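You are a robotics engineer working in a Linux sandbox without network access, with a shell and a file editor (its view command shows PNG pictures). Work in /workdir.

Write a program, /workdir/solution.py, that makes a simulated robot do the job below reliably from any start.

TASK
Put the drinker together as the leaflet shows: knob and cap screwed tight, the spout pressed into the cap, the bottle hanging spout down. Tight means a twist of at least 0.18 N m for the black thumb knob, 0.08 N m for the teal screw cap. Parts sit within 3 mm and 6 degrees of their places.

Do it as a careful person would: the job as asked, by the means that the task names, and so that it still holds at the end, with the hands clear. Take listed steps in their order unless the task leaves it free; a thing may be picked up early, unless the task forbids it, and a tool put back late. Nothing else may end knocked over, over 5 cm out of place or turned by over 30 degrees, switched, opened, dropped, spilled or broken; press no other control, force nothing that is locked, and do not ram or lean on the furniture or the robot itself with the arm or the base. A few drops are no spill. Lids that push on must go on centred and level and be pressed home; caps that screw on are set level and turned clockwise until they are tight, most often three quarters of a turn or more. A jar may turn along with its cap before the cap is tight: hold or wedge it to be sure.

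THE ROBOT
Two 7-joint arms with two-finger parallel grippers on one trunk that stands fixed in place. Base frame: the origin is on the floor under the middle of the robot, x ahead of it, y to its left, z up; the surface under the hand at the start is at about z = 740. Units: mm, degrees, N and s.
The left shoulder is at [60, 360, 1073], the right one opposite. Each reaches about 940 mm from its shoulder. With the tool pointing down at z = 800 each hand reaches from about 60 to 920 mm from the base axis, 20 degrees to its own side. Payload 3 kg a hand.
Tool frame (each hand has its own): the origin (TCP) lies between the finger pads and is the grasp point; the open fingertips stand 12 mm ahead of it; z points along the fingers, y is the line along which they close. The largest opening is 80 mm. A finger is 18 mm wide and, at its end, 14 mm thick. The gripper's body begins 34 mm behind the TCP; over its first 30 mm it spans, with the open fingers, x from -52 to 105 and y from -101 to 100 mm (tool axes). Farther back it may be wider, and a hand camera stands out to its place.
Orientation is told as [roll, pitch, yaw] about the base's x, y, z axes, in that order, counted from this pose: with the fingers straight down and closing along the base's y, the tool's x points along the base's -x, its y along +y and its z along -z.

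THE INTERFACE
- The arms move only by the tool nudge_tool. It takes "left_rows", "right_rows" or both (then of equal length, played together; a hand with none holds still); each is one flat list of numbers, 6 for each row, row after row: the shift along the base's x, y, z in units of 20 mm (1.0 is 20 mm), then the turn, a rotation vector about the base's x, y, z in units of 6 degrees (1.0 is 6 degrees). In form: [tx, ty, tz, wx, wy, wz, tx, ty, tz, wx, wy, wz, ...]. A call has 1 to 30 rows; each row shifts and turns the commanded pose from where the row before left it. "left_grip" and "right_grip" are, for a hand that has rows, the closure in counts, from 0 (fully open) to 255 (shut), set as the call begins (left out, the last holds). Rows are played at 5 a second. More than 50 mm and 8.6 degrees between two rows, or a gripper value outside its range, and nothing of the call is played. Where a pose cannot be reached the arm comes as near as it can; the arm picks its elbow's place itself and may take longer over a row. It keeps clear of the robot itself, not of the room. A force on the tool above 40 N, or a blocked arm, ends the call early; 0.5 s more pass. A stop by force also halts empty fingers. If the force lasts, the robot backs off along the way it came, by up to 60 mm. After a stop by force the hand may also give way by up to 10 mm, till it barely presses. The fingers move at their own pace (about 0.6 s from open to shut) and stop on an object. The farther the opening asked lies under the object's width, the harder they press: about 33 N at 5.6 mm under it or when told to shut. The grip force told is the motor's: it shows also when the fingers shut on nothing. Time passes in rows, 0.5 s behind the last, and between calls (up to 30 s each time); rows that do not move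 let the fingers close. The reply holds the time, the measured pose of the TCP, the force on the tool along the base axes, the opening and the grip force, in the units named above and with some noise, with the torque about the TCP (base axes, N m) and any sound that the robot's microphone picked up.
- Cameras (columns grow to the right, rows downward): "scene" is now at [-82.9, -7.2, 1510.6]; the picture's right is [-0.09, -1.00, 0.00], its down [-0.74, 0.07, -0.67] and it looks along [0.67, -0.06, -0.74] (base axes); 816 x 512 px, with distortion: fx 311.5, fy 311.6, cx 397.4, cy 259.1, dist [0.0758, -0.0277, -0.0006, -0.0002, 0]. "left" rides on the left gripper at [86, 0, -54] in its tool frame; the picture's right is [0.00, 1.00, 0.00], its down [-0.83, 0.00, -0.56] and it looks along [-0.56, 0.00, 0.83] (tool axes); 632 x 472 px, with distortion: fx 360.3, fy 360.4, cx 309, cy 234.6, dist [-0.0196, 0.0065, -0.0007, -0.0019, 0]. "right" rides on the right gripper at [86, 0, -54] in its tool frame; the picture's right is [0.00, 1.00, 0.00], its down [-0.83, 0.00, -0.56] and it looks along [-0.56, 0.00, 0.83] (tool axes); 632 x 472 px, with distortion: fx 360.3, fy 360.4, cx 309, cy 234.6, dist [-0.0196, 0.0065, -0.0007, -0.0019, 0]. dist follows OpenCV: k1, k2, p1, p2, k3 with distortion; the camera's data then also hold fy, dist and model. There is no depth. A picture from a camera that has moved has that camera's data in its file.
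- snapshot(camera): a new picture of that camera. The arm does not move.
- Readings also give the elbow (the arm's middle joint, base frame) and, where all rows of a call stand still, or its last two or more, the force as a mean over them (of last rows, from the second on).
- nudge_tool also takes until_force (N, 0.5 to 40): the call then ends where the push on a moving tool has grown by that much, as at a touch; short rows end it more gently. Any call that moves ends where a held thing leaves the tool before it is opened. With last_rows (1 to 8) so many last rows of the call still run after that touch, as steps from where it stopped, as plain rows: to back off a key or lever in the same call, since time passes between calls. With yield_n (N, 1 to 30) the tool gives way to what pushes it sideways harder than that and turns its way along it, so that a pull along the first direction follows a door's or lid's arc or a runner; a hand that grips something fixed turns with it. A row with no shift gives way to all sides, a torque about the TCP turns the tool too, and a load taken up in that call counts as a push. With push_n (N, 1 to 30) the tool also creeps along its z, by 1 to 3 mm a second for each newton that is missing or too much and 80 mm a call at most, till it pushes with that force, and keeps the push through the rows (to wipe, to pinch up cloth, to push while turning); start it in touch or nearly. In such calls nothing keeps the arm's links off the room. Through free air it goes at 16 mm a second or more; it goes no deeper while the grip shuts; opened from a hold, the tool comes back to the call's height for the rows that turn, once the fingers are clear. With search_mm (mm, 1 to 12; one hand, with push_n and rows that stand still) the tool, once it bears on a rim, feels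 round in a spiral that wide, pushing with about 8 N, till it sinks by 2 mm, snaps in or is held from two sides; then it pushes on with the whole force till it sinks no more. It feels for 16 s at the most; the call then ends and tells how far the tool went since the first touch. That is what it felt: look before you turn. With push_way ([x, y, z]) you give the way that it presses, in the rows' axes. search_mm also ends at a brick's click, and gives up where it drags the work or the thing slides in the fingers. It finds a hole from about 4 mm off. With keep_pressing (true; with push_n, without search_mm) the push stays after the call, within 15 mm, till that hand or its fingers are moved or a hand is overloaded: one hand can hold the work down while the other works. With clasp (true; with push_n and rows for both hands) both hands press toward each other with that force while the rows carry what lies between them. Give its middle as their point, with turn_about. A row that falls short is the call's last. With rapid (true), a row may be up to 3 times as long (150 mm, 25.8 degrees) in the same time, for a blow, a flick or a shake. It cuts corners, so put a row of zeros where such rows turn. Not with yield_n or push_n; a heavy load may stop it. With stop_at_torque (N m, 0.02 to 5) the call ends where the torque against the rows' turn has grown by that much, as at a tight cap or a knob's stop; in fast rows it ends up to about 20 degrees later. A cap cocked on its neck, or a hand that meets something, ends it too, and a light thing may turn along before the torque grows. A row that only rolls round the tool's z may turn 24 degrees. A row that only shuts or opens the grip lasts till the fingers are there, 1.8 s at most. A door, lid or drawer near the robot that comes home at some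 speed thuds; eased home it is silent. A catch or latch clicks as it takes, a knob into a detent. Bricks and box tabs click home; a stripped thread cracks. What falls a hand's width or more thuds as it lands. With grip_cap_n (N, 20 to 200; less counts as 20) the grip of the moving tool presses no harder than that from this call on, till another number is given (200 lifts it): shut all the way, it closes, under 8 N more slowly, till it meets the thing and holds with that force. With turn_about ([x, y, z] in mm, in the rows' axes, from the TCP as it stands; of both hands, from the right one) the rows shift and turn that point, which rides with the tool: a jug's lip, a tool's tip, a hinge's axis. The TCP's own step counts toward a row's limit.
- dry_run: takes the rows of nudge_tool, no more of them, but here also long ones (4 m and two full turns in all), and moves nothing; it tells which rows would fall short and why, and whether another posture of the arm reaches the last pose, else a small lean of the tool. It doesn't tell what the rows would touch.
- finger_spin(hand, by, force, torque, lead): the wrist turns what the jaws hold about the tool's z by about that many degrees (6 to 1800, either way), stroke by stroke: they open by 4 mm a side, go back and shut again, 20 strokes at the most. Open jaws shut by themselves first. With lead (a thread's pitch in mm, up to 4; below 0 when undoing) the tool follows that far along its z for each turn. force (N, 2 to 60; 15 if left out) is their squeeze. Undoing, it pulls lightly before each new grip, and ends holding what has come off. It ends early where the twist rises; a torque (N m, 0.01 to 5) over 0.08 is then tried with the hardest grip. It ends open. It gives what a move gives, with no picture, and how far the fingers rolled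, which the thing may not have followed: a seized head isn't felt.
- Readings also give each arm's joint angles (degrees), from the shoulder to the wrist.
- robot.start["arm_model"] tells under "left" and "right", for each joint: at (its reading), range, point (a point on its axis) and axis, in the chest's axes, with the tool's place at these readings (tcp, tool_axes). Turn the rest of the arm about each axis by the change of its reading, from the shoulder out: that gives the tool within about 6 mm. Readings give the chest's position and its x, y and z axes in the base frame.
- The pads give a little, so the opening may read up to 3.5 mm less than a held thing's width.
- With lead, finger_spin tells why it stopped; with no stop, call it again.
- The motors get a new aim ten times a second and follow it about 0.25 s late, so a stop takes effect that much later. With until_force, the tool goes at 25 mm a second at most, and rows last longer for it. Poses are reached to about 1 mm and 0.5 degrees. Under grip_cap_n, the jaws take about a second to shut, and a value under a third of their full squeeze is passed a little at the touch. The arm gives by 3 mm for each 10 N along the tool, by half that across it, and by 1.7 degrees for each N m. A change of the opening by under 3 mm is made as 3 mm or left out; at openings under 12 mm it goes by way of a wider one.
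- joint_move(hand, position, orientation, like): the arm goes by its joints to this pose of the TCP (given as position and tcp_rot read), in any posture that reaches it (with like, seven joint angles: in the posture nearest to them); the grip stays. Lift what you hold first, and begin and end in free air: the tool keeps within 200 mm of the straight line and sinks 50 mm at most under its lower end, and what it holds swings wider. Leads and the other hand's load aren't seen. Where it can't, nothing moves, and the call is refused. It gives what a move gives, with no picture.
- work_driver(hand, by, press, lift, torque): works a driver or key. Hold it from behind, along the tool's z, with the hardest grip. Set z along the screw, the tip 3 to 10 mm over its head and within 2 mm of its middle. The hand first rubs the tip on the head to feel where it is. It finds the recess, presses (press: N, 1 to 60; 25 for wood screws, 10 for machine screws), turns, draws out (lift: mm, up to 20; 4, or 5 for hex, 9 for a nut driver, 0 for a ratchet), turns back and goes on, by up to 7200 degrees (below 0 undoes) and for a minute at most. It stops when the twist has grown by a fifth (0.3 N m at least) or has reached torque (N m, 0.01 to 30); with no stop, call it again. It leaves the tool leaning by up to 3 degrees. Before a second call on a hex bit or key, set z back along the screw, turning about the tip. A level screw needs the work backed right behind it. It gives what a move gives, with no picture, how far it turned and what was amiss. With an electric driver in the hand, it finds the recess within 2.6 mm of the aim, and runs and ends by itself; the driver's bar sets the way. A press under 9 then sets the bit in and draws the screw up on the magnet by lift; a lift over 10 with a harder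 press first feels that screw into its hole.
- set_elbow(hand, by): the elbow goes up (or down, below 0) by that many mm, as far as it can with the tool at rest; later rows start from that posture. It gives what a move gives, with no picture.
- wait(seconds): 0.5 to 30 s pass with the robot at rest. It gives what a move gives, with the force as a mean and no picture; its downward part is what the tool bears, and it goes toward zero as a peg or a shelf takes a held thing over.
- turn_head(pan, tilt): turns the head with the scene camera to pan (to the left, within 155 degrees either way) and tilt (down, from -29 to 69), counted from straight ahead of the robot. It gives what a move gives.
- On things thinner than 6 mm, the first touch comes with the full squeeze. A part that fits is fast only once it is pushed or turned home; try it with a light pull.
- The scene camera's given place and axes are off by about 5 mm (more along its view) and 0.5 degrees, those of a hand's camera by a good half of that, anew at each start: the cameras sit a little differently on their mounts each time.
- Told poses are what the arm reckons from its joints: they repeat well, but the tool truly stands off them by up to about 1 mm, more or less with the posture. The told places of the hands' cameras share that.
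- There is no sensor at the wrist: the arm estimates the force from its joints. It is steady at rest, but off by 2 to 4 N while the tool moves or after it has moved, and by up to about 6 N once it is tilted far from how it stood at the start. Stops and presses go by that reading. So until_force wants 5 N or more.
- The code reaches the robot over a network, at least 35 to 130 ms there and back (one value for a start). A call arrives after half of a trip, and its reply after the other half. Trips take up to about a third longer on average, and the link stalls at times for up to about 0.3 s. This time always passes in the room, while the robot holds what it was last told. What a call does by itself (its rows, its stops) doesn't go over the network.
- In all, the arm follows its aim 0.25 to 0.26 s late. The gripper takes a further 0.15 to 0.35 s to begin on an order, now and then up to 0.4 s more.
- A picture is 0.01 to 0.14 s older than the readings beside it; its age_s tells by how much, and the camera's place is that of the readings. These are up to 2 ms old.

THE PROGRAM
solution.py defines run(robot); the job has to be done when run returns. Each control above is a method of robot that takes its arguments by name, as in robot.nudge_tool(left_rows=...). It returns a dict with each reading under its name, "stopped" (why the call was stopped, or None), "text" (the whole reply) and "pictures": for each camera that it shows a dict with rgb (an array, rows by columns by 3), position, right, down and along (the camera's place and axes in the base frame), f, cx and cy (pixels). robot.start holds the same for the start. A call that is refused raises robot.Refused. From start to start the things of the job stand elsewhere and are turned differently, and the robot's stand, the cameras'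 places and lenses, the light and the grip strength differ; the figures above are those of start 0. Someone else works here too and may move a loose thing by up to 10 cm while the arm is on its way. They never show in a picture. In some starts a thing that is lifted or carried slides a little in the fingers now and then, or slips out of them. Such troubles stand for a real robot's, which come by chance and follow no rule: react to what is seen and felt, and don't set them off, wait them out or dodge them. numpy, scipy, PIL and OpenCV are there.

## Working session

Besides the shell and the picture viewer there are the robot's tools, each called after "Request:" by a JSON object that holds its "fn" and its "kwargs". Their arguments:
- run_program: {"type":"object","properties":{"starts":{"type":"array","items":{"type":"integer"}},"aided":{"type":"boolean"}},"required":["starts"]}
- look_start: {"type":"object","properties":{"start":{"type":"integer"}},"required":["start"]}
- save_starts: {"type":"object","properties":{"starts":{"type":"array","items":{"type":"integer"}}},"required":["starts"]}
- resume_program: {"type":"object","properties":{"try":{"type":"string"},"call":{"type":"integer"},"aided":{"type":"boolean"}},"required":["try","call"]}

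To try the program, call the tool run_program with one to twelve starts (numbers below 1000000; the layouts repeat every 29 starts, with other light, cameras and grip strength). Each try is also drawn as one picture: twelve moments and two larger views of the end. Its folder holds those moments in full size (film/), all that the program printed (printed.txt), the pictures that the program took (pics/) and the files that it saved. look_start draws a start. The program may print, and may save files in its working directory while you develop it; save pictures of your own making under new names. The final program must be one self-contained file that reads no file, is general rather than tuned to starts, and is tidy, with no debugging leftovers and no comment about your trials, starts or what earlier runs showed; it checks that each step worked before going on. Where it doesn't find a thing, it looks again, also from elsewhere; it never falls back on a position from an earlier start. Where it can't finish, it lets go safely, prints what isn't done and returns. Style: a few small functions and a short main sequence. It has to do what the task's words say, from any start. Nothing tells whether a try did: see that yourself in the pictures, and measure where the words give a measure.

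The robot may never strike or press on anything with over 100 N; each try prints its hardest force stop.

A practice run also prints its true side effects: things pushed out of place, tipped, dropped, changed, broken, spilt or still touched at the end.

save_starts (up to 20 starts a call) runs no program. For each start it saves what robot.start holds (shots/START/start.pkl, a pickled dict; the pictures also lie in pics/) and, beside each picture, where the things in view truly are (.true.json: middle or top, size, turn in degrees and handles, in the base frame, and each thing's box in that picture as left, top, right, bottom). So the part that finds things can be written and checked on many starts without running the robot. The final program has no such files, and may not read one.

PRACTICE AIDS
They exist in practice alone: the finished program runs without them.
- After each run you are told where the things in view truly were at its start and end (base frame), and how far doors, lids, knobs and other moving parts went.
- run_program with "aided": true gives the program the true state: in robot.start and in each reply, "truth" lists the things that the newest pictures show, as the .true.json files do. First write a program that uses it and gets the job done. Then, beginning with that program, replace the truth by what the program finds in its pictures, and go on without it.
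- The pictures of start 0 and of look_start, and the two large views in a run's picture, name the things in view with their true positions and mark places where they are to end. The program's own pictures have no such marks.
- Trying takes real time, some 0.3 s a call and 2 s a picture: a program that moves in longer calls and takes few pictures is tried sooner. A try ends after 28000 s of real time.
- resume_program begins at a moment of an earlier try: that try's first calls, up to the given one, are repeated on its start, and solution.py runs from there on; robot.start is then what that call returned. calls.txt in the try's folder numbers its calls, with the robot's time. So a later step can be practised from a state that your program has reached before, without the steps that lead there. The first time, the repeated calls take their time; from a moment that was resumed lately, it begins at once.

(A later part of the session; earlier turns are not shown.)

```bash
cd /workdir && cat p/2_kit.py; cat p/4_see.py
```

```text
# ---------------------------------------------------------------- the kit (a part's origin is the middle of its foot)

TABLE_HEIGHT, BOARD_THICKNESS, BOARD_SIZE = 740, 17, np.array([300, 780])
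POST_X, RING_X = 38, -16
BASE_TOP, SLEEVE_TOP, BRACKET_TOP, THREAD_START = 14, 70, 102, 107.3
SHOULDER, CAP_ON_NECK, CAP_STARTED, CAP_TIGHT, SPOUT_PRESSED = 80, 93, 91, 86.4, 102.3
STUD_PITCH, NECK_PITCH = 1, 3

FLOOR = Shape(100, green=[Box(-BOARD_THICKNESS, 0, *BOARD_SIZE / 2)], pine=[Box(-200, -BOARD_THICKNESS, 900, 900)])
FIXTURES = Shape(2, pine=[Box(0, 10, 6, 24, x=68.3), Box(0, 10, 6, 24, x=-68.3), Box(0, 10, 24, 6, y=58.3),
                          Box(0, 10, 24, 6, y=-58.3), Round(0, 15, 6, 49.5, 150), Round(0, 20, 6, 37, 260),
                          Box(0, 22, 4, 22, -37.5, 260), Round(0, 8, 12, 0, -245)])
LEAFLET = Shape(5, white=[Box(0, 300, 40, 220, x=40)])
LEAFLET_LEAN = 27
STAND = Shape(2.5, [Round(13.2, 15.8, 20.6, RING_X)],
              steel=[Box(0.9, 12.5, 61.3, 51.3), Round(12.5, 15.8, 23.5, RING_X), Box(12.5, 97.9, 7, 7, POST_X),
                     Round(97.9, 112.8, 3, POST_X)])
BOARD = Shape(6, green=[Box(-BOARD_THICKNESS, -0.8, *BOARD_SIZE / 2 - 0.3)])
BOTTLE = [Round(0.5, 78, 20.8), Round(78, 85.3, 15.2), Round(85.3, 99.7, 11)]


def cap(z):
    return [Round(z, z + 14.9, 15), Round(z + 14.9, z + 23.7, 9.9)]


def spout(z):
    return dict(red=[Round(z, z + 7.8, 5.6), Round(z + 7.8, z + 17.8, 8.35)], steel=[Round(z + 17.8, z + 41.2, 2.9)])


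Grasp = namedtuple("Grasp", "pose width cost")
Part = namedtuple("Part", "shape twins rests grasps")


def grasps(width, spots, cost=0, best=0, ways=(SAME,), ahead=3):
    """Pinches at the spots (x, z), from every side round the closing axis; `best` degrees from above is best."""
    return [Grasp(shift(x, 0, z) @ way @ turn(y=tilt) @ DOWN @ shift(z=-ahead), width,
                  cost + 2 * n + 0.1 * abs(abs(tilt) - best))
            for n, (x, z) in enumerate(spots) for way in ways for tilt in (-9, 9, *range(-165, 181, 15))]


def rests(*tilts):
    """Ways to lie, the usual one first: turned about y by each tilt, and in every direction unless upright."""
    return [yaw @ turn(y=tilt) for tilt in tilts for yaw in (yaws(15) if tilt % 180 else [SAME])]


def capped(z):
    """The bottle with its cap at this height."""
    return Part(Shape(1.5, [Round(z + 14, z + 24, 6.6)], blue=BOTTLE, teal=cap(z)), ROUND, rests(0, 90),
                grasps(30, [(0, z + 11)]) + grasps(42, [(0, 30), (0, 60)], 3, best=180))


ROUND, SQUARE = yaws(15), yaws(90)
PARTS = {
    "bracket": Part(Shape(2, [Box(0, 32, 7.4, 7.4), Round(22, 32, 16.4, -54)],
                          wood=[Box(0, 22, 12, 12), Box(22, 32, 24, 13, -10), Round(22, 32, 25.9, -54)]),
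                    np.array([SAME]),
                    [yaw @ lie for yaw in yaws(15) for lie in (
                        turn(y=-18), SAME, turn(y=-30), turn(y=-15) @ turn(x=20), turn(y=-15) @ turn(x=-20), DOWN,
                        turn(y=12) @ turn(x=90), turn(y=12) @ turn(x=-90))],
                    grasps(28, [(0, 28), (-8, 28), (-17, 28)], ways=shift(y=1.2) @ yaws(180))
                    + grasps(24, [(0, 9)], 8, ways=yaws(180))
                    + grasps(52, [(-54, 28)], 8, ways=[turn(z=yaw) for yaw in (0, 30, 150, 180, 210, 330)])
                    + grasps(10, [(-54, 27)], 15, ways=[turn(z=yaw) @ shift(y=20) @ turn(x=-90) @ flip
                                                        for yaw in (0, 45, 90, 135, 180) for flip in yaws(180)])),
    "sleeve": Part(Shape(1.5, [Box(0, 56, 7.4, 7.4)], wood=[Box(0, 56, 12, 12)]),
                   np.vstack([SQUARE, shift(z=56) @ DOWN @ SQUARE]),
                   [turn(z=yaw) for yaw in range(0, 90, 10)] + rests(90)[:12],
                   grasps(24, [(0, 47), (0, 52)]) + grasps(24, [(0, 47)], 3, ahead=6)),
    "bottle": Part(Shape(2, [Round(85, 100, 9.4)], blue=BOTTLE), ROUND, rests(0, 90),
                   grasps(42, [(0, 68), (0, 50)], 3) + grasps(22, [(0, 94)])),
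    "dish": Part(Shape(1.5, [Round(1.5, 14, 18.1)], steel=[Round(0, 1.2, 16), Round(1.2, 14, 19.2)]), ROUND,
                 rests(0, 180), grasps(39, [(0, 15.5)]) + grasps(39, [(0, 2)], 3, best=180)),
    "knob": Part(Shape(1, [Round(0, 17, 3.5)], black=[Round(0, 4, 10), Round(4, 16.8, 13.1)]), ROUND, rests(0, 90, 180),
                 grasps(26, [(0, 12), (0, 15)]) + grasps(26, [(0, 5)], 3, best=180)
                 + grasps(26, [(0, 10)], 5, ahead=6)),
    "cap": Part(Shape(1, [Round(0, 13, 11.5), Round(14, 24, 6.6)], teal=cap(0)), ROUND, rests(0, 90, 180),
                grasps(30, [(0, 12), (0, 15)]) + grasps(30, [(0, 4)], 3, best=180)),
    "spout": Part(Shape(0.8, **spout(0)), ROUND, rests(90, 0),
                  grasps(6, [(0, 28.5)], best=90, ahead=6.5) + grasps(16.5, [(0, 13)], 10, best=90, ahead=6.5)
                  + [Grasp(shift(z=20.6) @ turn(x=way) @ shift(z=-6.5), 41.2, 12) for way in (90, -90)]),
    "capped bottle": capped(CAP_STARTED),
    "shut bottle": capped(CAP_TIGHT),
    "whole bottle": Part(Shape(1.5, blue=BOTTLE, teal=cap(CAP_TIGHT), **spout(SPOUT_PRESSED)), ROUND, rests(90, 0),
                         grasps(42, [(0, 30), (0, 15), (0, 60)], best=180)),
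}
SHAPES = dict(floor=FLOOR, fixtures=FIXTURES, stand=STAND, leaflet=LEAFLET,
              **{name: part.shape for name, part in PARTS.items()})


# ---------------------------------------------------------------- the hands (tool frame)

CAMERA = frame([86, 0, -54], [[0, 1, 0], [-0.8268, 0, -0.5625], [-0.5625, 0, 0.8268]])
PAD_EDGES = np.array([[[-8.5, 1.5, -5.4], [-8.6, 7.0, -5.5]], [[8.55, 9.4, -3.8], [8.4, 9.4, 9.2]],
                      [[7.5, 2.0, 10.7], [7.5, 8.5, 10.85]], [[-7.3, 8.0, -5.55], [6.2, 8.0, -5.55]]])
PAD_MIDDLE = np.array([1.0, 4.5, 0.0])


@lru_cache(maxsize=None)
def fingers(opening):
    return Shape(1.5, white=[Box(z0, z1, hx, (y1 - y0) / 2, y=side * (opening + y0 + y1) / 2) for side in (1, -1)
                             for z0, z1, hx, y0, y1 in ((-6, 11.5, 9, 0, 14.5), (-20, -6, 10, 8, 22),
                                                        (-34, -20, 11, 12, 27))])


HAND = Shape(3, white=[Box(-60, -34, 22, 102), Box(-110, -60, 31, 102), Box(-82, -46, 14, 16, -40),
                       Box(-88, -47, 20, 16, 92), Box(-102, -68, 30, 14, 55), Round(-160, -110, 80),
                       Round(-250, -160, 55)])


# ---------------------------------------------------------------- pictures

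# log(red / green) and log(blue / green), counted from the board's: mean, change with brightness, spread.
MATERIALS = {
    "green": ((-0.01, 0.00), (0.07, 0.09), (0.03, 0.03)),
    "pine": ((0.44, -0.27), (-0.09, 0.17), (0.04, 0.04)),
    "wood": ((0.59, -0.53), (-0.11, 0.25), (0.06, 0.10)),
    "grey": ((0.27, 0.07), (-0.01, 0.00), (0.05, 0.06)),
    "blue": ((0.07, 0.20), (0.08, 0.06), (0.05, 0.04)),
    "teal": ((-0.90, 0.08), (0.10, 0.07), (0.28, 0.06)),
    "red": ((0.95, -0.19), (-0.20, 0.02), (0.16, 0.08)),
}


def sample(image, pixels):
    return cv2.remap(image, pixels.astype(np.float32), None, cv2.INTER_LINEAR, borderMode=cv2.BORDER_REPLICATE)


class View:
    """A picture with the pose of its camera, that camera's colour of the board, and what stands in the way."""

    def __init__(self, picture, pose, green=None, screens=()):
        self.pose, self.green, self.screens = pose, green, list(screens)
        self.focal = np.array([picture["f"], picture.get("fy", picture["f"])])
        self.centre = np.array([picture["cx"], picture["cy"]])
        self.dist = np.array(picture.get("dist", np.zeros(5)), float)
        self.rgb = np.asarray(picture["rgb"], np.float32)
        self.light = cv2.GaussianBlur(((self.rgb + 8) / 100) ** 2, (0, 0), 0.7)
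        self.log = np.log(cv2.GaussianBlur(self.rgb, (0, 0), 1.0) + 6)
        self.limit = np.array(self.rgb.shape[1::-1]) - 1

    @property
    def eye(self):
        return self.pose[:3, 3]

    def project(self, pose, points):
        """Pixels of the points of a thing, given its pose in the camera's frame."""
        p = carry(pose, points)
        x, y = np.moveaxis(np.clip(p[..., :2] / np.maximum(p[..., 2:], 1), -1.6, 1.6), -1, 0)
        k1, k2, p1, p2, k3 = self.dist
        r = x * x + y * y
        gain = 1 + np.minimum(r, 2.5) * (k1 + np.minimum(r, 2.5) * (k2 + r * k3))
        bent = [x * gain + 2 * p1 * x * y + p2 * (r + 2 * x * x), y * gain + p1 * (r + 2 * y * y) + 2 * p2 * x * y]
        return np.stack(bent, -1) * self.focal + self.centre

    def pixels(self, points, pose=SAME):
        return self.project(inv(self.pose) @ pose, points)

    def points(self, pixels, height):
        """Where the pixels' rays meet a level plane."""
        flat = ((np.asarray(pixels, float) - self.centre) / self.focal).reshape(-1, 1, 2)
        flat = cv2.undistortPoints(flat, np.eye(3), self.dist)[:, 0]
        rays = np.c_[flat, np.ones(len(flat))] @ self.pose[:3, :3].T
        return self.eye + rays * (height - self.eye[2]) / np.minimum(rays[:, 2:], -0.05)

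    def inside(self, pixels):
        return ((pixels > 3) & (pixels < self.limit - 3)).all(-1)

    @cached_property
    def paints(self):
        """For each paint, how likely each pixel shows it."""
        log = self.log - np.float32(self.green)
        bright = log[..., 1]
        tint, noise = log[..., ::2] - bright[..., None], 1.2 * np.exp(-self.log[..., ::2])
        odds = {}
        for name, (mean, slope, spread) in MATERIALS.items():
            spread = np.hypot(np.float32(spread), noise)
            miss = norm((tint - np.float32(mean) - np.float32(slope) * np.maximum(bright, -1.4)[..., None]) / spread)
            odds[name] = (1 + miss ** 2 / 6) ** -4 / (spread[..., 0] * spread[..., 1])
        total = sum(odds.values()) + 0.02
        paints = {name: share / total for name, share in odds.items()}
        glare = np.clip((self.rgb.min(2) - 205) / 25, 0, 1)
        return dict(paints, black=paints["grey"] * np.clip(-0.2 - 2 * bright, 0, 1),
                    steel=np.maximum(paints["grey"] * np.clip(3.4 + 2 * bright, 0, 1), glare))

    def covered(self):
        """A mask of the pixels that show the screens."""
        mask = np.zeros(self.rgb.shape[:2], np.uint8)
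        for shape, pose in self.screens:
            for solid in shape.solids:
                if carry(inv(self.pose) @ pose, solid.hull)[:, 2].min() > 15:
                    cv2.fillConvexPoly(mask, cv2.convexHull(np.int32(self.pixels(solid.hull, pose).round())), 1)
        return cv2.dilate(mask, np.ones((5, 5))) > 0

    def evidence(self, shape):
        """One layer for each paint of the shape: 1 where a pixel has it, -1 where not, 0 behind the screens."""
        return np.dstack([2 * self.paints[name] - 1 for name in shape.paints]) * ~self.covered()[..., None]

    def stamp(self, shape, pose, scale):
        """The shape's paints as layers of a small picture, and the place of its corner."""
        points, paint = shape.skin
        order = np.argsort(-carry(inv(self.pose) @ pose, points)[:, 2])
        pixels = np.int32((self.pixels(points[order], pose) + 0.5) * scale + 1000) - 1000
        corner = pixels.min(0)
        labels = np.full((pixels.max(0) - corner + 1)[::-1], -1)
        labels[pixels[:, 1] - corner[1], pixels[:, 0] - corner[0]] = paint[order]
        return np.float32(labels[..., None] == np.arange(len(shape.paints))), corner

    def edges(self, shape, pose):
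        """The edge points of a shape that this camera can see, with their tangents."""
        points, tangents = shape.seen_edges(carry(inv(pose), self.eye[None])[0])
        seen = self.inside(self.pixels(points, pose))
        for screen, place in self.screens:
            seen &= ~screen.hides(carry(inv(place) @ pose, points), carry(inv(place), self.eye[None])[0])
        return points[seen], tangents[seen]

    def match(self, pose, points, tangents, reach):
        """For each edge point: its normal in the picture, the way along it to the best step, and how clear that is."""
        at = self.project(pose, points)
        along = self.project(pose, points + 0.2 * tangents) - at
        along /= norm(along)[:, None] + 1e-9
        normal = along[:, ::-1] * [1, -1]
        offsets = np.arange(-reach - 1, reach + 1.1, 0.5)
        line = at[:, None] + offsets[:, None] * normal[:, None]
        profile = sum(sample(self.light, line + k * along[:, None]) for k in (-1.5, 0, 1.5)) / 3
        slope = norm(profile[:, 2:] - profile[:, :-2])
        before, here, after = slope[:, :-2], slope[:, 1:-1], slope[:, 2:]
        where = offsets[2:-2] + 0.25 * (before - after) / np.minimum(before - 2 * here + after, -1e-6)
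        step = 10 * norm(profile[:, 3:-1] ** 0.25 - profile[:, 1:-3] ** 0.25)
        clear = step ** 2 / (step ** 2 + 0.35 ** 2) * ((here >= before) & (here > after))
        best = np.arange(len(at)), np.argmax(clear * step ** 0.3 * np.exp(-(where / reach) ** 2), 1)
        return normal, np.clip(where[best], -reach, reach), clear[best]


# ---------------------------------------------------------------- fitting shapes to pictures

Fit = namedtuple("Fit", "score pose")
FOUND, SURE_POINTS, REACHES = 0.2, 60, (7, 5, 4, 3, 2, 2)
AT_REST, UPRIGHT = [3, 3, 0.7, 3, 3, 10], [3, 3, 0.4, 0.1, 0.1, 10]


def best_of(fits):
    return max(fits, key=lambda fit: fit.score)


def adjust(sights, spread, reaches):
    """Fits numbers, of the given spread about zero, so that edges fall on steps in the pictures.

    A sight is a view, edge points with their tangents, and a function that gives for rows of the numbers the poses
    of the points in the camera's frame. Returns the numbers and the share of the edges that found a step.
    """
    spread = np.asarray(spread, float)
    x = np.zeros(len(spread))
    for reach in reaches:
        matrix, vector, found, total = np.diag(spread ** -2), -x / spread ** 2, 0, 1e-9
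        for view, (points, tangents), posed in sights:
            if len(points) > 2:
                poses = posed(x + 0.01 * np.eye(len(x) + 1, len(x)))
                normal, off, clear = view.match(poses[-1], points, tangents, reach)
                length = np.sin(np.radians(angle(unit(points - inv(poses[-1])[:3, 3]), unit(tangents))))
                moved = view.project(poses, points)
                jac = np.sum((moved[:-1] - moved[-1]) * normal, 2) / 0.01
                weight = length * clear / (1 + (off / (0.35 * reach)) ** 2) * min(1, SURE_POINTS / length.sum())
                matrix, vector = matrix + (jac * weight) @ jac.T, vector + (jac * weight) @ off
                found, total = found + length @ (clear * np.exp(-(off / 1.2) ** 2)), total + length.sum()
        x = x + np.linalg.solve(matrix, vector)
    return x, found / total


def refine(shape, pose, views, spread, axes=SAME, reaches=REACHES):
    """The pose whose edges fit the views best; spread is its freedom along and about the axes."""
    pivot = frame(shape.middle(pose), axes[:3, :3].T)

    def posed(x, view=None):
        return (inv(view.pose) @ pivot if view else pivot) @ twists(x) @ inv(pivot) @ pose

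    x, share = adjust([(view, view.edges(shape, pose), partial(posed, view=view)) for view in views], spread, reaches)
    return Fit(share, posed(x[None])[0])


class Colours:
    """Compares the colours in a view with a shape's, at a scale that suits the shape near a given point."""

    def __init__(self, view, shape, point):
        self.view, self.shape = view, shape
        self.scale = min(1.0, norm(point - view.eye) / view.focal[0] / (1.1 * shape.step))
        layers = cv2.resize(view.evidence(shape), None, fx=self.scale, fy=self.scale, interpolation=cv2.INTER_AREA)
        self.layers = np.pad(np.atleast_3d(layers), ((1, 1), (1, 1), (0, 0)))

    def cut(self, pose, margin):
        """The shape's stamp, and the evidence under it and a margin round it."""
        stamp, corner = self.view.stamp(self.shape, pose, self.scale)
        rows, columns = (np.clip(np.arange(-margin, size + margin) + first + 1, 0, limit - 1)
                         for size, first, limit in zip(stamp.shape, corner[::-1], self.layers.shape))
        return stamp, self.layers[rows][:, columns]

    def slide(self, pose):
        """The best sum of evidence within the shape's own size, and the way there in pixels."""
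        margin = int(0.8 * self.shape.size / self.shape.step)
        stamp, window = self.cut(pose, margin)
        _, total, _, at = cv2.minMaxLoc(cv2.matchTemplate(np.ascontiguousarray(window), stamp, cv2.TM_CCORR))
        return total, np.subtract(at, margin) / self.scale

    def fill(self, pose):
        """1 if the shape at this pose has its colours all over and none of them around it, 0 if it has them nowhere."""
        stamp, window = self.cut(pose, 4)
        stamp = np.pad(stamp, ((4, 4), (4, 4), (0, 0)))
        inner, outer = (cv2.dilate(stamp.max(2), np.ones((n, n))) for n in (3, 9))
        spill = np.mean(np.maximum(window[outer > inner].max(1), 0))
        return (0.5 + 0.5 * np.sum(window * stamp) / stamp.sum()) * (1 - 0.8 * spill)


def settle(shape, pose, stand):
    """Lets a shape down onto the table, the board or the stand's base."""
    x, y, z = np.abs(carry(inv(stand) @ pose, shape.probes) + [0, 0, 1000]).T
    ground = np.select([(x < 60) & (y < 50), (x < BOARD_SIZE[0] / 2 - 2) & (y < BOARD_SIZE[1] / 2 - 2)],
                       [BASE_TOP, 0], -BOARD_THICKNESS)
    return shift(z=(ground + 1000 - z).max()) @ pose


def patches(view, shape, stand, count):
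    """Pixels in the middle of the patches on the table that have the shape's main paint."""
    width = int(0.8 * shape.size * view.focal[0] / (view.eye[2] - stand[2, 3])) | 1
    paint = np.maximum(view.evidence(shape)[..., 0], 0)
    blobs = cv2.blur(paint, (width, width)) - cv2.blur(paint, (4 * width, 4 * width))
    for _ in range(4 * count):
        _, strength, _, pixel = cv2.minMaxLoc(blobs)
        if strength < 0.06 or not count:
            return
        cv2.circle(blobs, pixel, 2 * width, 0, -1)
        x, y, _ = carry(inv(stand), view.points([pixel], stand[2, 3]))[0]
        if -180 < x < 300 and abs(y) < 480:
            count -= 1
            yield np.array(pixel, float)


def guesses(view, shape, lies, pixel, stand, count):
    """The resting poses near a pixel that agree best with the colours there."""
    point = view.points([pixel], stand[2, 3] + shape.mid[2])[0]
    colours, found = Colours(view, shape, point), []
    for lie in lies:
        pose = settle(shape, shift(*point - shape.middle(lie)) @ lie, stand)
        total, way = colours.slide(pose)
        target = view.pixels(shape.middle(pose)[None]) + way
        for _ in range(2):
            middle = shape.middle(pose)
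            pose = settle(shape, shift(*view.points(target, middle[2])[0] - middle) @ pose, stand)
        found.append(Fit(total, pose))
    ranked = sorted(found, key=lambda fit: -fit.score)
    usual = [fit for fit in ranked[count:] if fit.pose[2, 2] > 0.9 * lies[0][2, 2] > 0.5]
    inverted = [fit for fit in ranked[count:] if fit.pose[2, 2] < -0.99]
    return [fit.pose for fit in ranked[:count] + usual[:2] + inverted[:1] if fit.score > 0]


def judge(shape, poses, views, spread, axes=SAME, reaches=REACHES):
    """Refines each pose; returns the one whose edges and colours agree best with the views."""
    best = Fit(0.0, None)
    for pose in poses:
        share, pose = refine(shape, pose, views, spread, axes, reaches)
        if share > 0.8 * best.score:
            share, pose = refine(shape, pose, views, spread, axes, (3, 2, 2))
            fills = [Colours(view, shape, shape.middle(pose)).fill(pose) for view in views]
            best = best_of([best, Fit(share * max(fills), pose)])
    return best


def judge_resting(part, poses, views, stand):
    """The best of the poses of a part that lies on something. A level or usual way to lie counts for more."""
    best = Fit(0.0, None)
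    for pose in poses:
        plumb = abs(pose[2, 2]) > 0.999 and len(part.twins) > 1
        score, pose = judge(part.shape, [pose], views, UPRIGHT if plumb else AT_REST)
        if pose is not None:
            afloat = (settle(part.shape, pose, stand)[2, 3] - pose[2, 3]) / (2 if plumb else 4)
            usual = (pose @ part.twins)[:, 2, 2] - part.rests[0][2, 2]
            score *= (1 if np.abs(usual).min() < 0.3 else 0.8) * (0.75 + 0.25 * np.exp(-afloat ** 2))
            best = best_of([best, Fit(score, pose)])
    return best


def find(part, views, stand):
    """Searches the views for a part that rests on the table."""
    poses = [pose for view in views for pixel in patches(view, part.shape, stand, 4)
             for pose in guesses(view, part.shape, part.rests, pixel, stand, 4)]
    return judge_resting(part, poses, views, stand)


def in_hand(shape, tool, grasp, views):
    """The pose of a held shape: about where the grasp had it, unless it has clearly slid or swung."""
    pad, inside = tool @ shift(z=3), shift(z=-3) @ inv(grasp)
    still = judge(shape, [pad @ inside], views, [0.15, 0.1, 0.15, 0.2, 0.4, 0.2], tool)
    moves = [SAME, shift(z=5), shift(z=-5), shift(z=11), shift(x=6), shift(x=-6)]
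    for swings in (6, -6, 14, -14), range(-100, 101, 10):
        moves += [turn(y=swing) for swing in swings]
        slid = judge(shape, pad @ moves @ inside, views, [2.5, 0.6, 2.5, 2, 5, 0.4], tool, (16, 12, 9, *REACHES))
        if max(slid.score, still.score) > FOUND:
            break
    return slid if slid.score > (1.55 if shape.size < 30 else 1.25) * still.score else still


def pad_edges(opening, grown=0.0):
    """Points and tangents along the edges of the finger pads that a hand's camera sees."""
    mirror = np.array([[[1, 1, 1]], [[1, -1, 1]]])
    points = np.linspace(PAD_EDGES[:, 0], PAD_EDGES[:, 1], 8).reshape(-1, 3)
    tangents = np.tile(PAD_EDGES[:, 1] - PAD_EDGES[:, 0], (8, 1)) / 10
    points = points + grown * (points - PAD_MIDDLE) + [0, opening / 2, 0]
    return np.vstack(points * mirror), np.vstack(tangents * mirror)


def find_pads(sightings):
    """How far a hand's camera sits off its told place, from views of the hand's own pads: (view, tool, opening)."""
    grid = np.stack(np.meshgrid(*[np.arange(-14, 15) * step for step in (0.7, 0.7, 1.1)]), -1).reshape(-1, 1, 3)
    contrast = 0
    for view, tool, opening in sightings:
        dark, bright = (carry(inv(view.pose) @ tool, pad_edges(opening, grown)[0]) + grid for grown in (-0.1, 0.1))
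        dark, bright = (sample(view.log[..., 1], view.project(SAME, points)) for points in (dark, bright))
        contrast += np.tanh(bright - dark).sum(1)
    start = shift(*grid[np.argmax(contrast), 0])
    sights = [(view, pad_edges(opening), lambda x, seen=start @ inv(view.pose) @ tool: twists(x) @ seen)
              for view, tool, opening in sightings]
    x, share = adjust(sights, [2, 2, 2, 0.1, 0.1, 0.1], (4, 3, 2, 2))
    return Fit(share, inv(twists(x[None])[0] @ start))


def calibrate(sightings, views, stand):
    """The remaining error of a camera's mount, and the stand's pose, from views of the pads and of the stand."""
    def on_hand(seen):
        return lambda x: twists(x[:, :6]) @ seen

    def on_table(view):
        return lambda x: twists(x[:, :6]) @ inv(view.pose) @ stand @ twists(x[:, 6:])

    sights = 4 * [(view, pad_edges(opening), on_hand(inv(view.pose) @ tool)) for view, tool, opening in sightings]
    sights += [(view, view.edges(shape, stand), on_table(view)) for view in views for shape in (STAND, BOARD)]
    x, _ = adjust(sights, [1, 1, 1, 0.2, 0.2, 0.2, 4, 4, 2, 0.01, 0.01, 1], (9, 7, 5, 4, 3, 3, 2, 2))
    mount, move = twists(x.reshape(2, 6))
    return inv(mount), stand @ move


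def board_green(view, stand):
    """The board's colour in its better lit parts."""
    pixels = view.pixels(np.stack(np.meshgrid(range(-130, 131, 10), range(-370, 371, 10), 0), -1).reshape(-1, 3), stand)
    colours = sample(view.log, pixels[None])[0][view.inside(pixels)]
    colours = colours[colours[:, 1] > colours[:, 0] + 0.08]
    if len(colours) < 100:
        raise Trouble("the board is not in view")
    return np.median(colours[np.argsort(colours[:, 1])[len(colours) // 2:-len(colours) // 10]], 0)


def find_board(view):
    """Roughly, the pose of the board's top: where a rectangle of its size covers most green."""
    red, green, blue = np.moveaxis(view.log, -1, 0)
    mask = np.float32((green > red + 0.06) & (green > blue + 0.06))
    grid = np.stack(np.meshgrid(np.arange(-500, 500, 4.0), np.arange(-800, 800, 4.0), 0), -1)[:, :, 0]
    fits = []
    for yaw in range(-25, 26):
        place = shift(600, 0, TABLE_HEIGHT + BOARD_THICKNESS / 2) @ turn(z=yaw)
        shares = cv2.blur(sample(mask, view.pixels(grid, place)), (BOARD_SIZE // 4).tolist())
        _, share, _, (column, row) = cv2.minMaxLoc(cv2.blur(shares, (7, 7)))
        fits.append(Fit(share, place @ shift(*grid[row, column, :2], BOARD_THICKNESS / 2)))
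    return best_of(fits)


def find_stand(views, board):
    """The stand in the board's middle, with its post at either end."""
    poses = [board @ shift(x, y) @ way for x in (-14, 0, 14) for y in (-12, 0, 12) for way in yaws(180)]
    poses = [refine(STAND, pose, views, [9, 9, 1, 0.01, 0.01, 1], reaches=(10, 8, 6, 4, 3)) for pose in poses]
    return judge(STAND, [best_of(poses).pose], views, [3, 3, 1, 0.01, 0.01, 0.5])


def find_leaflet(views, stand):
    """The leaflet's face, from the line on which it meets the table behind the board, or None."""
    x, y = np.meshgrid(np.arange(155, 280, 2.0), np.arange(-450, 450, 2.0))
    grid = carry(stand, np.dstack([x, y, 0 * x - BOARD_THICKNESS]))
    paper = [sample(view.paints["steel"], view.pixels(grid)) * view.inside(view.pixels(grid)) for view in views]
    paper = np.uint8(cv2.blur(np.max(paper, 0), (3, 3)) > 0.5)
    outlines, _ = cv2.findContours(paper, cv2.RETR_EXTERNAL, cv2.CHAIN_APPROX_NONE)
    areas = [cv2.contourArea(outline) for outline in outlines]
    large = [outline for outline, area in zip(outlines, areas) if area > 0.3 * max(areas)]
    if not large:
        return None
    corners = cv2.approxPolyDP(cv2.convexHull(np.vstack(large)), 1.5, True)[:, 0]
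    corners = grid[corners[:, 1], corners[:, 0]]
    sides = [(a, b) for a, b in zip(corners, np.roll(corners, 1, 0)) if b[1] > a[1] + 60 or a[1] > b[1] + 60]
    back = corners[:, 0].max() - 10
    sides = [sorted(side, key=lambda end: end[1]) for side in sides if max(side[0][0], side[1][0]) < back]
    if not sides:
        return None
    a, b = max(sides, key=lambda side: norm(side[0] - side[1]))
    return shift(*(a + b) / 2) @ turn(z=np.degrees(np.arctan2(a[0] - b[0], b[1] - a[1]))) @ turn(y=LEAFLET_LEAN)
```

```bash
cd /workdir && cat p/5_robot.py; cat b.sh f.sh tb.sh tr.sh ends.py ed.py; cat devtail.py
```

```text
# ---------------------------------------------------------------- the arms

STILL = [[0.0] * 6]
TRAVEL_HEIGHT, MOST_CROSSING, ARMS_APART = 135, 265, 260
CEILING = Shape(100, air=[Box(0, 110, 400, 600)])
Choice = namedtuple("Choice", "cost pose")
NO_CHOICE = Choice(np.inf, None)


def viewing(target, distance, yaw=0, pitch=0):
    """The tool pose whose camera looks at the target."""
    return shift(*target) @ turn(z=yaw) @ turn(y=pitch) @ DOWN @ shift(*-distance * CAMERA[:3, 2] - CAMERA[:3, 3])


def raised(pose, height):
    return shift(z=max(0, height - pose[2, 3])) @ pose


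def backed(pose, by):
    """A tool pose drawn back from its work: upward, or along the tool where that lies about level."""
    return shift(z=by) @ pose if pose[2, 2] < -0.3 else pose @ shift(z=-by)


class Arm:
    def __init__(self, cell, side):
        self.cell, self.side, self.sign = cell, side, 1 if side == "left" else -1
        start = cell.readings
        self.chain = Chain(start["arm_model"][side], frame(start["chest position"], start["chest axes"]))
        self.mount, self.green = SAME, None
        self.aim, self.load, self.grasp = self.pose, None, None

    def read(self, name):
        return self.cell.readings[f"{self.side}_{name}"]

    @property
    def other(self):
        return self.cell.arms[self.sign > 0]

    @property
    def pose(self):
        axes = Rotation.from_euler("xyz", self.read("tcp_rot"), degrees=True).as_matrix().T
        return frame(self.read("position"), axes) @ DOWN

    @property
    def load_pose(self):
        return self.pose @ inv(self.grasp.pose)

    @property
    def by_foot(self):
        """Whether the hand holds the bottle from its foot."""
        return "bottle" in (self.load or "") and self.grasp.pose[2, 2] > 0.99

    def bodies(self, opening=None):
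        """Hand, fingers and load in the tool's frame; given an opening, the empty hand so far open."""
        load = [(SHAPES[self.load], inv(self.grasp.pose))] if self.load and opening is None else []
        return [(HAND, SAME), (fingers(round(opening or self.read("opening"))), SAME)] + load

    def obstacles(self, without=(), together=False):
        other = [(shape, self.other.pose @ pose) for shape, pose in self.other.bodies()] if together else []
        return self.cell.obstacles(without) + other

    def gaps(self, poses, joints, bodies, obstacles):
        """How far the bodies and the forearm keep from each obstacle: obstacles by poses."""
        tools, points, _ = self.chain.forward(joints)
        spine = np.linspace(points[:, 3], points[:, 5], 6, axis=1) + (poses - tools)[:, None, :3, 3]
        return np.array([np.min([shape.gap(poses @ local, other, place) for shape, local in bodies]
                                + [other.distance(carry(inv(place), spine)).min(1) - 70], 0)
                         for other, place in obstacles])

    def may_go(self, poses):
        """Which poses leave the other arm a place to wait that is well within the table."""
        return max(self.sign * self.cell.stand[1, 3], 0) - self.sign * poses[:, 1, 3] < MOST_CROSSING

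    def choose(self, poses, opening, obstacles, costs=0.0, limit=np.inf):
        """The pose that is best reached and has most room, on its way in too."""
        costs = costs + 0.02 * np.maximum(-self.sign * poses[:, 1, 3], 0)
        usable = (costs < limit) & self.may_go(poses)
        if not usable.any():
            return NO_CHOICE
        poses, best = poses[usable], Choice(limit, None)
        joints, room = self.chain.solve(poses)
        high = np.array([raised(pose, self.cell.stand[2, 3] + TRAVEL_HEIGHT) for pose in poses])
        room = np.minimum(room, self.chain.approach(high, joints, 20)[1])
        costs = costs[usable] + np.where(room < 3, np.inf, 0.3 * np.maximum(25 - room, 0)) + 0.01 * np.abs(joints[:, 6])
        soft = np.array([shape is not FLOOR for shape, _ in obstacles])
        for n in np.argsort(costs):
            if costs[n] >= best.cost - 0.3:
                break
            for backs in (0,), (0, 10, 24, 45, 75, 120):
                way = np.array([backed(poses[n], by) for by in backs])
                gaps = self.gaps(way, np.tile(joints[n], (len(way), 1)), self.bodies(opening), obstacles).min(1)
                cost = costs[n] + np.sum(np.maximum(8 - gaps[soft], 0) ** 2) / 4
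                if gaps.min() < 0.9 or cost >= best.cost:
                    break
            else:
                best = Choice(cost, poses[n])
        return best if best.pose is not None else NO_CHOICE

    def order(self, control, **arguments):
        """Calls one of the robot's controls; returns why it was stopped, if so."""
        try:
            self.cell.readings = getattr(self.cell.robot, control)(**arguments)
        except self.cell.robot.Refused as refusal:
            raise Refusal(f"{control} was refused: {refusal}") from refusal
        self.cell.sounds += self.cell.readings.get("heard") or ""
        for arm in self.cell.arms:
            if arm.load and arm.read("opening") < 0.6 * arm.grasp.width:
                name, arm.load, arm.aim, self.aim = arm.load, None, arm.pose, self.pose
                raise Trouble(f"the {name} slipped out of the fingers")
        return self.cell.readings["stopped"]

    def play(self, rows, **options):
        """Plays rows of (shift in mm, turn in degrees); returns why they were stopped, if so."""
        flat = (np.array(rows) / [20, 20, 20, 6, 6, 6]).ravel().tolist()
        return self.order("nudge_tool", **{f"{self.side}_rows": flat}, **options)

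    def line(self, goal, step=30, **options):
        """Goes straight to a pose; returns why it stopped short, if so."""
        way = np.r_[(goal - self.aim)[:3, 3], rotvec(goal @ inv(self.aim))]
        count = int(min(30, np.ceil(max(norm(way[:3]) / step, norm(way[3:]) / 8, 1))))
        stopped = self.play([way / count] * count, **options)
        self.aim = self.pose if stopped else goal
        return stopped

    def jump(self, goal, joints=None):
        """Goes to a pose by the joints, which is the more exact way. Without joint angles, it keeps its posture."""
        stopped = self.order("joint_move", hand=self.side, position=goal[:3, 3].tolist(),
                             orientation=roll_pitch_yaw(goal @ DOWN),
                             like=self.read("joint angles") if joints is None else joints.tolist())
        self.aim = self.pose if stopped else goal
        if stopped:
            raise Trouble(f"the {self.side} arm was stopped on its way")

    def follow(self, poses, path, stride):
        """Goes along poses by their joint angles, or by rows where the robot finds no way for the joints."""
        for n in range(stride, len(poses), stride):
            try:
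                self.jump(poses[n], path[n])
            except Refusal:
                for pose in poses[n - stride + 1:n + 1]:
                    if self.line(pose) or norm((self.pose - pose)[:3, 3]) > 10:
                        raise Trouble(f"the {self.side} arm cannot follow its way") from None
                self.jump(poses[n])

    def travel(self, goal, together=False):
        """Rises, crosses over the things on the table and comes down to a pose. The other arm makes room first."""
        if not together:
            self.other.park(self.aim[1, 3], goal[1, 3])
        obstacles = self.obstacles(together=together) + [(CEILING, self.cell.stand)]
        final = self.chain.solve(goal[None])[0][0]
        for height in self.cell.stand[2, 3] + np.arange(TRAVEL_HEIGHT, 450, 20):
            start, end = raised(self.aim, height), raised(goal, height)
            joints, room = self.chain.approach(np.array([start, end]), np.array([self.read("joint angles"), final]))
            rises = start[2, 3] > self.aim[2, 3] + 1
            path = np.linspace(joints[0] if rises else self.read("joint angles"), joints[1], 13)
            poses = self.chain.forward(path)[0]
            if room[1] >= 0 and self.gaps(poses, path, self.bodies(), obstacles).min() > 8:
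                break
        else:
            raise Trouble(f"the {self.side} arm has no clear way")
        if rises and self.line(start):
            raise Trouble(f"the {self.side} arm was stopped as it rose")
        sags = poses[:, 2, 3].min() < min(start[2, 3], end[2, 3]) - 25
        self.follow(np.vstack([poses[:-1], end[None]]), path, 4 if sags else 12)
        if end[2, 3] > goal[2, 3]:
            self.jump(goal, final)

    def park(self, *needed):
        """Waits at its own side, clear of the y that the other hand needs: high up, or low if it has a load."""
        x, y, z = self.cell.stand[:3, 3]
        x, z = (x, z + 215) if self.load else (min(x, 520), z + 350)
        out = max([400 + self.sign * y / 2] + [ARMS_APART + self.sign * other for other in needed])
        rest = shift(x, self.sign * out, z) @ DOWN
        if norm((rest - self.aim)[:3, 3]) > 30:
            self.travel(rest, together=True)

    def grip(self, opening):
        self.play(STILL, **{f"{self.side}_grip": int(np.clip(255 * (1 - opening / 80), 0, 255))})

    def look(self):
        self.order("wait", seconds=0.5)
        picture = self.cell.robot.snapshot(camera=self.side)["pictures"][self.side]
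        hands = [(fingers(round(arm.read("opening")) + 2), arm.pose) for arm in self.cell.arms]
        return View(picture, self.pose @ CAMERA @ self.mount, self.green, hands)


# ---------------------------------------------------------------- what is where

class Cell:
    """The robot and what it knows of the things before it."""

    def __init__(self, robot):
        self.robot, self.readings = robot, robot.start
        self.arms = [Arm(self, side) for side in ("left", "right")]
        self.places, self.attempt, self.sounds = {}, 0, ""
        self.loose = ["bracket", "sleeve", "bottle", "dish", "knob", "cap", "spout"]
        self.set_board(shift(450, 0, TABLE_HEIGHT + BOARD_THICKNESS))

    @property
    def stand(self):
        return self.places["stand"]

    def set_board(self, pose):
        self.places.update(floor=pose, fixtures=pose, stand=pose)

    def holder(self, name):
        return next((arm for arm in self.arms if arm.load == name), None)

    def whim(self, count):
        """Extra costs that make each new attempt at a step choose otherwise."""
        return 4 * min(self.attempt, 2) * np.random.default_rng(self.attempt).random(count)

    def obstacles(self, without=()):
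        return [(SHAPES[name], pose) for name, pose in self.places.items() if name not in without]

    def screened(self, views, *without):
        """The views, with all known things but the named ones marked as standing in the way."""
        loads = [(SHAPES[arm.load], arm.load_pose) for arm in self.arms if arm.load and arm.load not in without]
        for view in views:
            view.screens[2:] = self.obstacles(("floor", *without)) + loads
        return views


def overview(cell, arm, x, y):
    """Takes an arm's camera high over this place on the board."""
    target = carry(cell.stand, np.array([[x + 80, y, 0]]))[0]
    target[1] = arm.sign * max(arm.sign * target[1], -140)
    ways = np.array([(distance, pitch) for distance in (480, 430, 380) for pitch in (22, 14, 6, -6, -18)])
    poses = np.array([viewing(target, distance, 0, pitch) for distance, pitch in ways])
    choice = arm.choose(poses, 80, arm.obstacles(), (ways[0] - ways) @ [0.12, 0.25])
    if choice.pose is None:
        raise Trouble(f"the {arm.side} arm cannot get over the board")
    arm.travel(choice.pose, together=abs((choice.pose - arm.other.aim)[1, 3]) > 340)


def look_round(cell):
    """Finds the board with the head's camera."""
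    for arm in cell.arms:
        arm.park()
    for head in (None, (0, 45), (25, 45), (-25, 45), (0, 30), (0, 60)):
        if head:
            cell.arms[0].order("turn_head", pan=head[0], tilt=head[1])
        picture = cell.robot.snapshot(camera="scene")["pictures"]["scene"]
        axes = [picture[name] for name in ("right", "down", "along")]
        share, board = find_board(View(picture, frame(picture["position"], axes)))
        if share > 0.68:
            return board
    raise Trouble("the board was not found")


def sight_pads(arm):
    """Measures from the finger pads where a hand's camera sits, and from the board how it sees colours."""
    arm.mount, sightings = SAME, []
    for opening in (25, 70):
        arm.grip(opening)
        sightings.append((arm.look(), arm.pose, arm.read("opening")))
    share, arm.mount = find_pads(sightings)
    if share < 0.55:
        raise Trouble(f"the {arm.side} camera does not see its fingers")
    for view, _, _ in sightings:
        view.pose = view.pose @ arm.mount
        view.green = arm.green = board_green(view, arm.cell.stand)
    return sightings


def get_bearings(cell):
    """Finds the stand, the leaflet and the parts, and calibrates the hands' cameras on the stand."""
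    cell.set_board(look_round(cell))
    sightings = []
    for arm in cell.arms:
        overview(cell, arm, -30 * cell.attempt, 180 * arm.sign)
        sightings.append(sight_pads(arm))
    views = [pair[-1][0] for pair in sightings]
    score, stand = find_stand(views, cell.stand)
    if score < FOUND:
        raise Trouble("the stand was not found")
    cell.set_board(stand)
    leaflet = find_leaflet(views, stand)
    if leaflet is not None:
        cell.places["leaflet"] = leaflet
    find_loose_parts(cell, views)
    for arm, pair, view in zip(cell.arms, sightings, views):
        near = close_views(cell, "stand", arm, 3, 55)
        error, stand = calibrate(pair, cell.screened([view], "stand") + near, cell.stand)
        arm.mount = arm.mount @ error
        cell.set_board(stand)


def find_loose_parts(cell, views):
    """Looks for each loose part where it was, and else all over the table."""
    for name in cell.loose:
        if not cell.holder(name):
            before, fit = cell.places.pop(name, None), Fit(0, None)
            if before is not None:
                fit = Fit(judge(SHAPES[name], [before], cell.screened(views), AT_REST).score, before)
            if fit.score < 1.5 * FOUND:
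                fit = best_of([Fit(max(fit.score, 0.7 * FOUND), before),
                               find(PARTS[name], cell.screened(views), cell.stand)])
            if fit.pose is not None:
                cell.places[name] = fit.pose


def survey(cell, attempt):
    """Looks over the whole table from two places, other ones at each attempt."""
    free, views = [arm for arm in cell.arms if not arm.load], []
    x, y = [(0, 180), (-70, 60), (50, 300), (50, 60), (-70, 300)][attempt % 5]
    for arm, y in zip(free * 2, (y, y if len(free) > 1 else y - 220)):
        overview(cell, arm, x, y * arm.sign)
        views.append(arm.look())
    find_loose_parts(cell, views)


def close_views(cell, name, arm=None, count=2, spacing=45):
    """Near views of a thing, from sides `spacing` degrees apart and as little hidden as can be."""
    shape, pose = SHAPES[name], cell.places[name]
    middle, points = shape.middle(pose), carry(pose, shape.hull[::3])
    angles = [(yaw, pitch) for yaw in range(0, 360, 30) for pitch in (-10, 5, 20)]
    poses = np.array([viewing(middle, 235, yaw, pitch) for yaw, pitch in angles])
    eyes = (poses @ CAMERA)[:, :3, 3]
    hidden = [np.any([other.hides(carry(inv(place), points), carry(inv(place), eye[None])[0])
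                      for other, place in cell.obstacles(["floor", name])], 0).mean() for eye in eyes]
    costs, views = 60 * np.array(hidden) + 0.1 * np.abs(np.array(angles)[:, 1] - 5) + cell.whim(len(poses)), []
    arm = arm or max((arm for arm in cell.arms if not arm.load), key=lambda arm: arm.sign * middle[1])
    for _ in range(count):
        choice = arm.choose(poses, arm.read("opening"), arm.obstacles(), costs)
        if choice.pose is None:
            raise Trouble(f"the {name} is out of reach")
        arm.travel(choice.pose)
        views.append(arm.look())
        apart = angle(unit(eyes - middle), unit(views[-1].eye - middle))
        costs = costs + 0.6 * np.maximum(spacing - apart, 0)
    return cell.screened(views, name)


def measure(cell, name, views):
    """Fits a part to near views of the place where it was seen, in whichever way it lies there."""
    part, before = PARTS[name], cell.places[name]
    poses = [pose for view in views for pose in guesses(
        view, part.shape, part.rests, view.pixels(part.shape.middle(before)[None])[0], cell.stand, 5)]
    return judge_resting(part, [before] + poses, views, cell.stand)


def locate(cell, name):
    """Measures where a loose part lies. If it is not where it was, the table is searched for it."""
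    for attempt in range(6):
        survey(cell, attempt)
        if name in cell.places:
            score, cell.places[name] = measure(cell, name, close_views(cell, name))
            if score > FOUND:
                return
            del cell.places[name]
    raise Trouble(f"the {name} was not found")
#!/bin/bash
# b.sh [run call]: dev build
cd /workdir
R=None; [ -n "$1" ] && R="('/workdir/runs/$1',$2)"
(cat p/[1-6]*.py exp_run.py; echo "_RESUME=$R"; cat devtail.py) > solution.py; python3 -m py_compile solution.py
#!/bin/bash
cd /workdir; cat p/[1-6]*.py > solution.py; python3 -m py_compile solution.py; awk 'length>120{print "long",NR}' solution.py
python3 - <<'P'
import re,ast
s=open('solution.py').read(); t=ast.parse(s); names=set()
for n in ast.walk(t):
    if isinstance(n,(ast.FunctionDef,ast.ClassDef)): names.add(n.name)
for n in t.body:
    if isinstance(n,ast.Assign):
        for x in ast.walk(n):
            if isinstance(x,ast.Name) and isinstance(x.ctx,ast.Store): names.add(x.id)
print('unused:',[n for n in names if len(re.findall(r'\b'+n+r'\b',s))<2], 'lines',s.count('\n'))
P
#!/bin/bash
for d in runs/$1_start*; do echo -n "${d#runs/}: "; awk '{ if (match($0,/^ *[#@][0-9]+/)) { n=substr($0,RSTART,RLENGTH); gsub(/[^0-9]/,"",n) } if (/TROUBLE/) printf "%s %s; ", n, substr($0,12,44) }' $d/trace.txt; echo; done
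#!/bin/bash
# tr.sh run from to : compact trace between call numbers
awk -v a=$2 -v b=$3 '{ if (match($0,/^ *[#@][0-9]+/)) { n=substr($0,RSTART,RLENGTH); gsub(/[^0-9]/,"",n); n+=0 } if (n>=a && n<=b) print }' runs/$1/trace.txt | sed -E 's/ M \[[^]]*\]//; s/ +/ /g; s/stops so far.*N//; s/\[ /[/g; s/ [0-9]+s (joint|nudge|finge)/ \1/; s/ [0-9.]+s$//; s/stopped in row ([0-9]+) \((left|right) hand\)/row \1/' | cut -c1-${4:-210}
import cv2,glob,sys,numpy as np
from mont import montage
ims=[];lab=[]
for d in sorted(glob.glob(f'runs/{sys.argv[1]}_*')):
    fs=sorted((f for f in glob.glob(d+'/pics/*.png') if 'scene' not in f),key=lambda f:int(f.split('/')[-1].split('_')[0]))
    im=cv2.imread(fs[-1]); ims.append(cv2.rotate(im[90:380,170:460],cv2.ROTATE_180)); lab.append(d.split('start')[1])
montage(ims,'v/a.png',4,labels=lab)
def sub(f,*pairs):
    s=open(f).read()
    for a,b in pairs:
        assert s.count(a)==1,(f,a,s.count(a))
        s=s.replace(a,b)
    open(f,'w').write(s)


# ================= development only
import pickle as _pickle, time as _time, traceback as _tb
np.set_printoptions(precision=1, suppress=True, linewidth=200)
_NAMES={'drinker stand':'stand','teal screw cap':'cap','steel spout':'spout','drinker bottle':'bottle','ring bracket':'bracket','square wooden sleeve':'sleeve','steel drip dish':'dish','black thumb knob':'knob','drinker leaflet':'leaflet'}
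def _dec(r):
    r=dict(r)
    if r.get('pictures'): r['pictures']={c:dict(p,rgb=cv2.imdecode(p['rgb'],1)) for c,p in r['pictures'].items()}
    return r
class _Rec:
    def __init__(s, robot):
        s.r, s.Refused, s.log, s.truth, s.n = robot, robot.Refused, [], {}, 0
        s.old=_pickle.load(open(_RESUME[0]+'/log.pkl','rb'))[:_RESUME[1]+1] if _RESUME and type(robot).__name__!='Replay' else None
        s.start = _dec(s.old[0][2]) if s.old else dict(robot.start); s.note('start', {}, s.start); s.out=open('trace.txt','w')
    def note(s, name, k, reply):
        for t in reply.get('truth') or []: s.truth[_NAMES.get(t['name'], t['name'])] = t
        r = dict(reply)
        if r.get('pictures'): r['pictures'] = {c: dict(p, rgb=cv2.imencode('.png', p['rgb'])[1]) for c, p in r['pictures'].items()}
        s.log.append((name, k, r))
    def say(s,*a): print(*a,file=s.out,flush=True)
    def __getattr__(s, name):
        def call(**k):
            try:
                if s.old and len(s.log)<len(s.old):
                    n,_,reply=s.old[len(s.log)]; assert n==name,(len(s.log),n,name)
                    if isinstance(reply,str): raise s.Refused(reply)
                    reply=_dec(reply)
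                else: reply = getattr(s.r, name)(**k)
            except s.Refused as e:
                s.log.append((name,k,str(e))); s.say('   REFUSED',name,k,e); raise
            s.note(name, k, reply); s.n+=1
            h = k.get('hand') or ('left' if 'left_rows' in k else 'right' if 'right_rows' in k else None)
            if h:
                o={a:b for a,b in k.items() if not a.endswith('rows') and a not in('hand','position','orientation','like')}
                extra=[x for x in reply['text'].split('\n') if not x.startswith(('stops so far','left_','right_','chest','head','time_s','left joints','right joints'))]
                s.say(f"   #{len(s.log)-1} {reply['time_s']:.0f}s {name[:5]} {h[0]}", np.array(reply[h+'_position']), np.array(reply[h+'_tcp_rot']), 'F', np.array(reply[h+'_ft_force']), 'M', reply[h+'_moment'], 'op', reply[h+'_opening'], o or '', ' | '.join(extra)[:260].replace('the force on the tool changed by as much as was asked; the commanded pose now lies on the row\'s line, as far along as the tool got','touch'))
            elif name not in('wait','snapshot') or 'heard' in reply.get('text',''): s.say(f'   #{len(s.log)-1}',name,k,reply.get('text','')[-80:])
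            return reply
        return call
def _true(name):
    t=_R.truth.get('bottle' if 'bottle' in name else name); return t
def _cmp(name,pose):
    t=_true(name)
    if t is None or pose is None: return 'no truth' if t is None else 'None'
    mid=carry(pose,np.array([[0,0,57.]]))[0] if name=='stand' else carry(pose,np.array([[0,0,50.]]))[0] if 'bottle' in name else PARTS[name].shape.middle(pose)
    return f"err {mid-t['centre']} tilt {angle(pose[:3,2],UP):.0f}/{t['tilt']} at {np.array(t['centre'])}"
_judge=judge
_judge_resting=judge_resting; _QUIET=[0]
def judge_resting(part,poses,views,stand):
    t=_time.time(); _QUIET[0]+=1; f=_judge_resting(part,poses,views,stand); _QUIET[0]-=1; return _told(part.shape,poses,views,f,t)
_in_hand=in_hand
def in_hand(shape,tool,grasp,views):
    t=_time.time(); _QUIET[0]+=1; f=_in_hand(shape,tool,grasp,views); _QUIET[0]-=1; return _told(shape,[],views,f,t)
def judge(shape,poses,views,spread,*a,**k):
    t=_time.time(); f=_judge(shape,poses,views,spread,*a,**k)
    return f if _QUIET[0] else _told(shape,poses,views,f,t)
def _told(shape,poses,views,f,t):
    name=[n for n,p in SHAPES.items() if p is shape][0]
    _R.say(f' @{len(_R.log)-1} judge {name} n{len(poses)} v{len(views)} score {f.score:.2f}',_cmp(name,f.pose),f'{_time.time()-t:.1f}s')
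    if _SHOW is not None and f.pose is not None: _SHOW.append((len(_R.log)-1,name,f,shape,[(v,list(v.screens)) for v in views]))
    return f
_plan=plan
def plan(cell,name,*a,**k):
    t=_time.time(); w=_plan(cell,name,*a,**k)
    _R.say(f' plan {name}', w.arm and f'{w.arm.side} cost {w.cost:.1f} w{w.grasp.width} at {w.grasp.pose[:3,3]} dir {w.grasp.pose[:3,2]}',f'{_time.time()-t:.1f}s'); return w
_inspect=inspect
def inspect(arm,view):
    g=arm.grasp.pose; _inspect(arm,view); d=inv(arm.grasp.pose)@g
    _R.say(f' in hand {arm.load}: origin {inv(arm.grasp.pose)[:3,3]} change {(inv(arm.grasp.pose)-inv(g))[:3,3]} turn {rotvec(d)}')
def _tinit(s,m): Exception.__init__(s,m); _R.say('!! TROUBLE',m)
Trouble.__init__=_tinit
_SHOW=None
_run=run
def run(robot):
    global _R
    _R=_Rec(robot); t=_time.time(); c=_time.process_time()
    try: _run(_R)
    except Exception: _R.say(_tb.format_exc()); print(_tb.format_exc().strip().split('\n')[-1][:200])
    print(f'real {_time.time()-t:.0f}s cpu {_time.process_time()-c:.0f}s')
    if type(robot).__name__!='Replay': _pickle.dump(_R.log,open('log.pkl','wb'))
```

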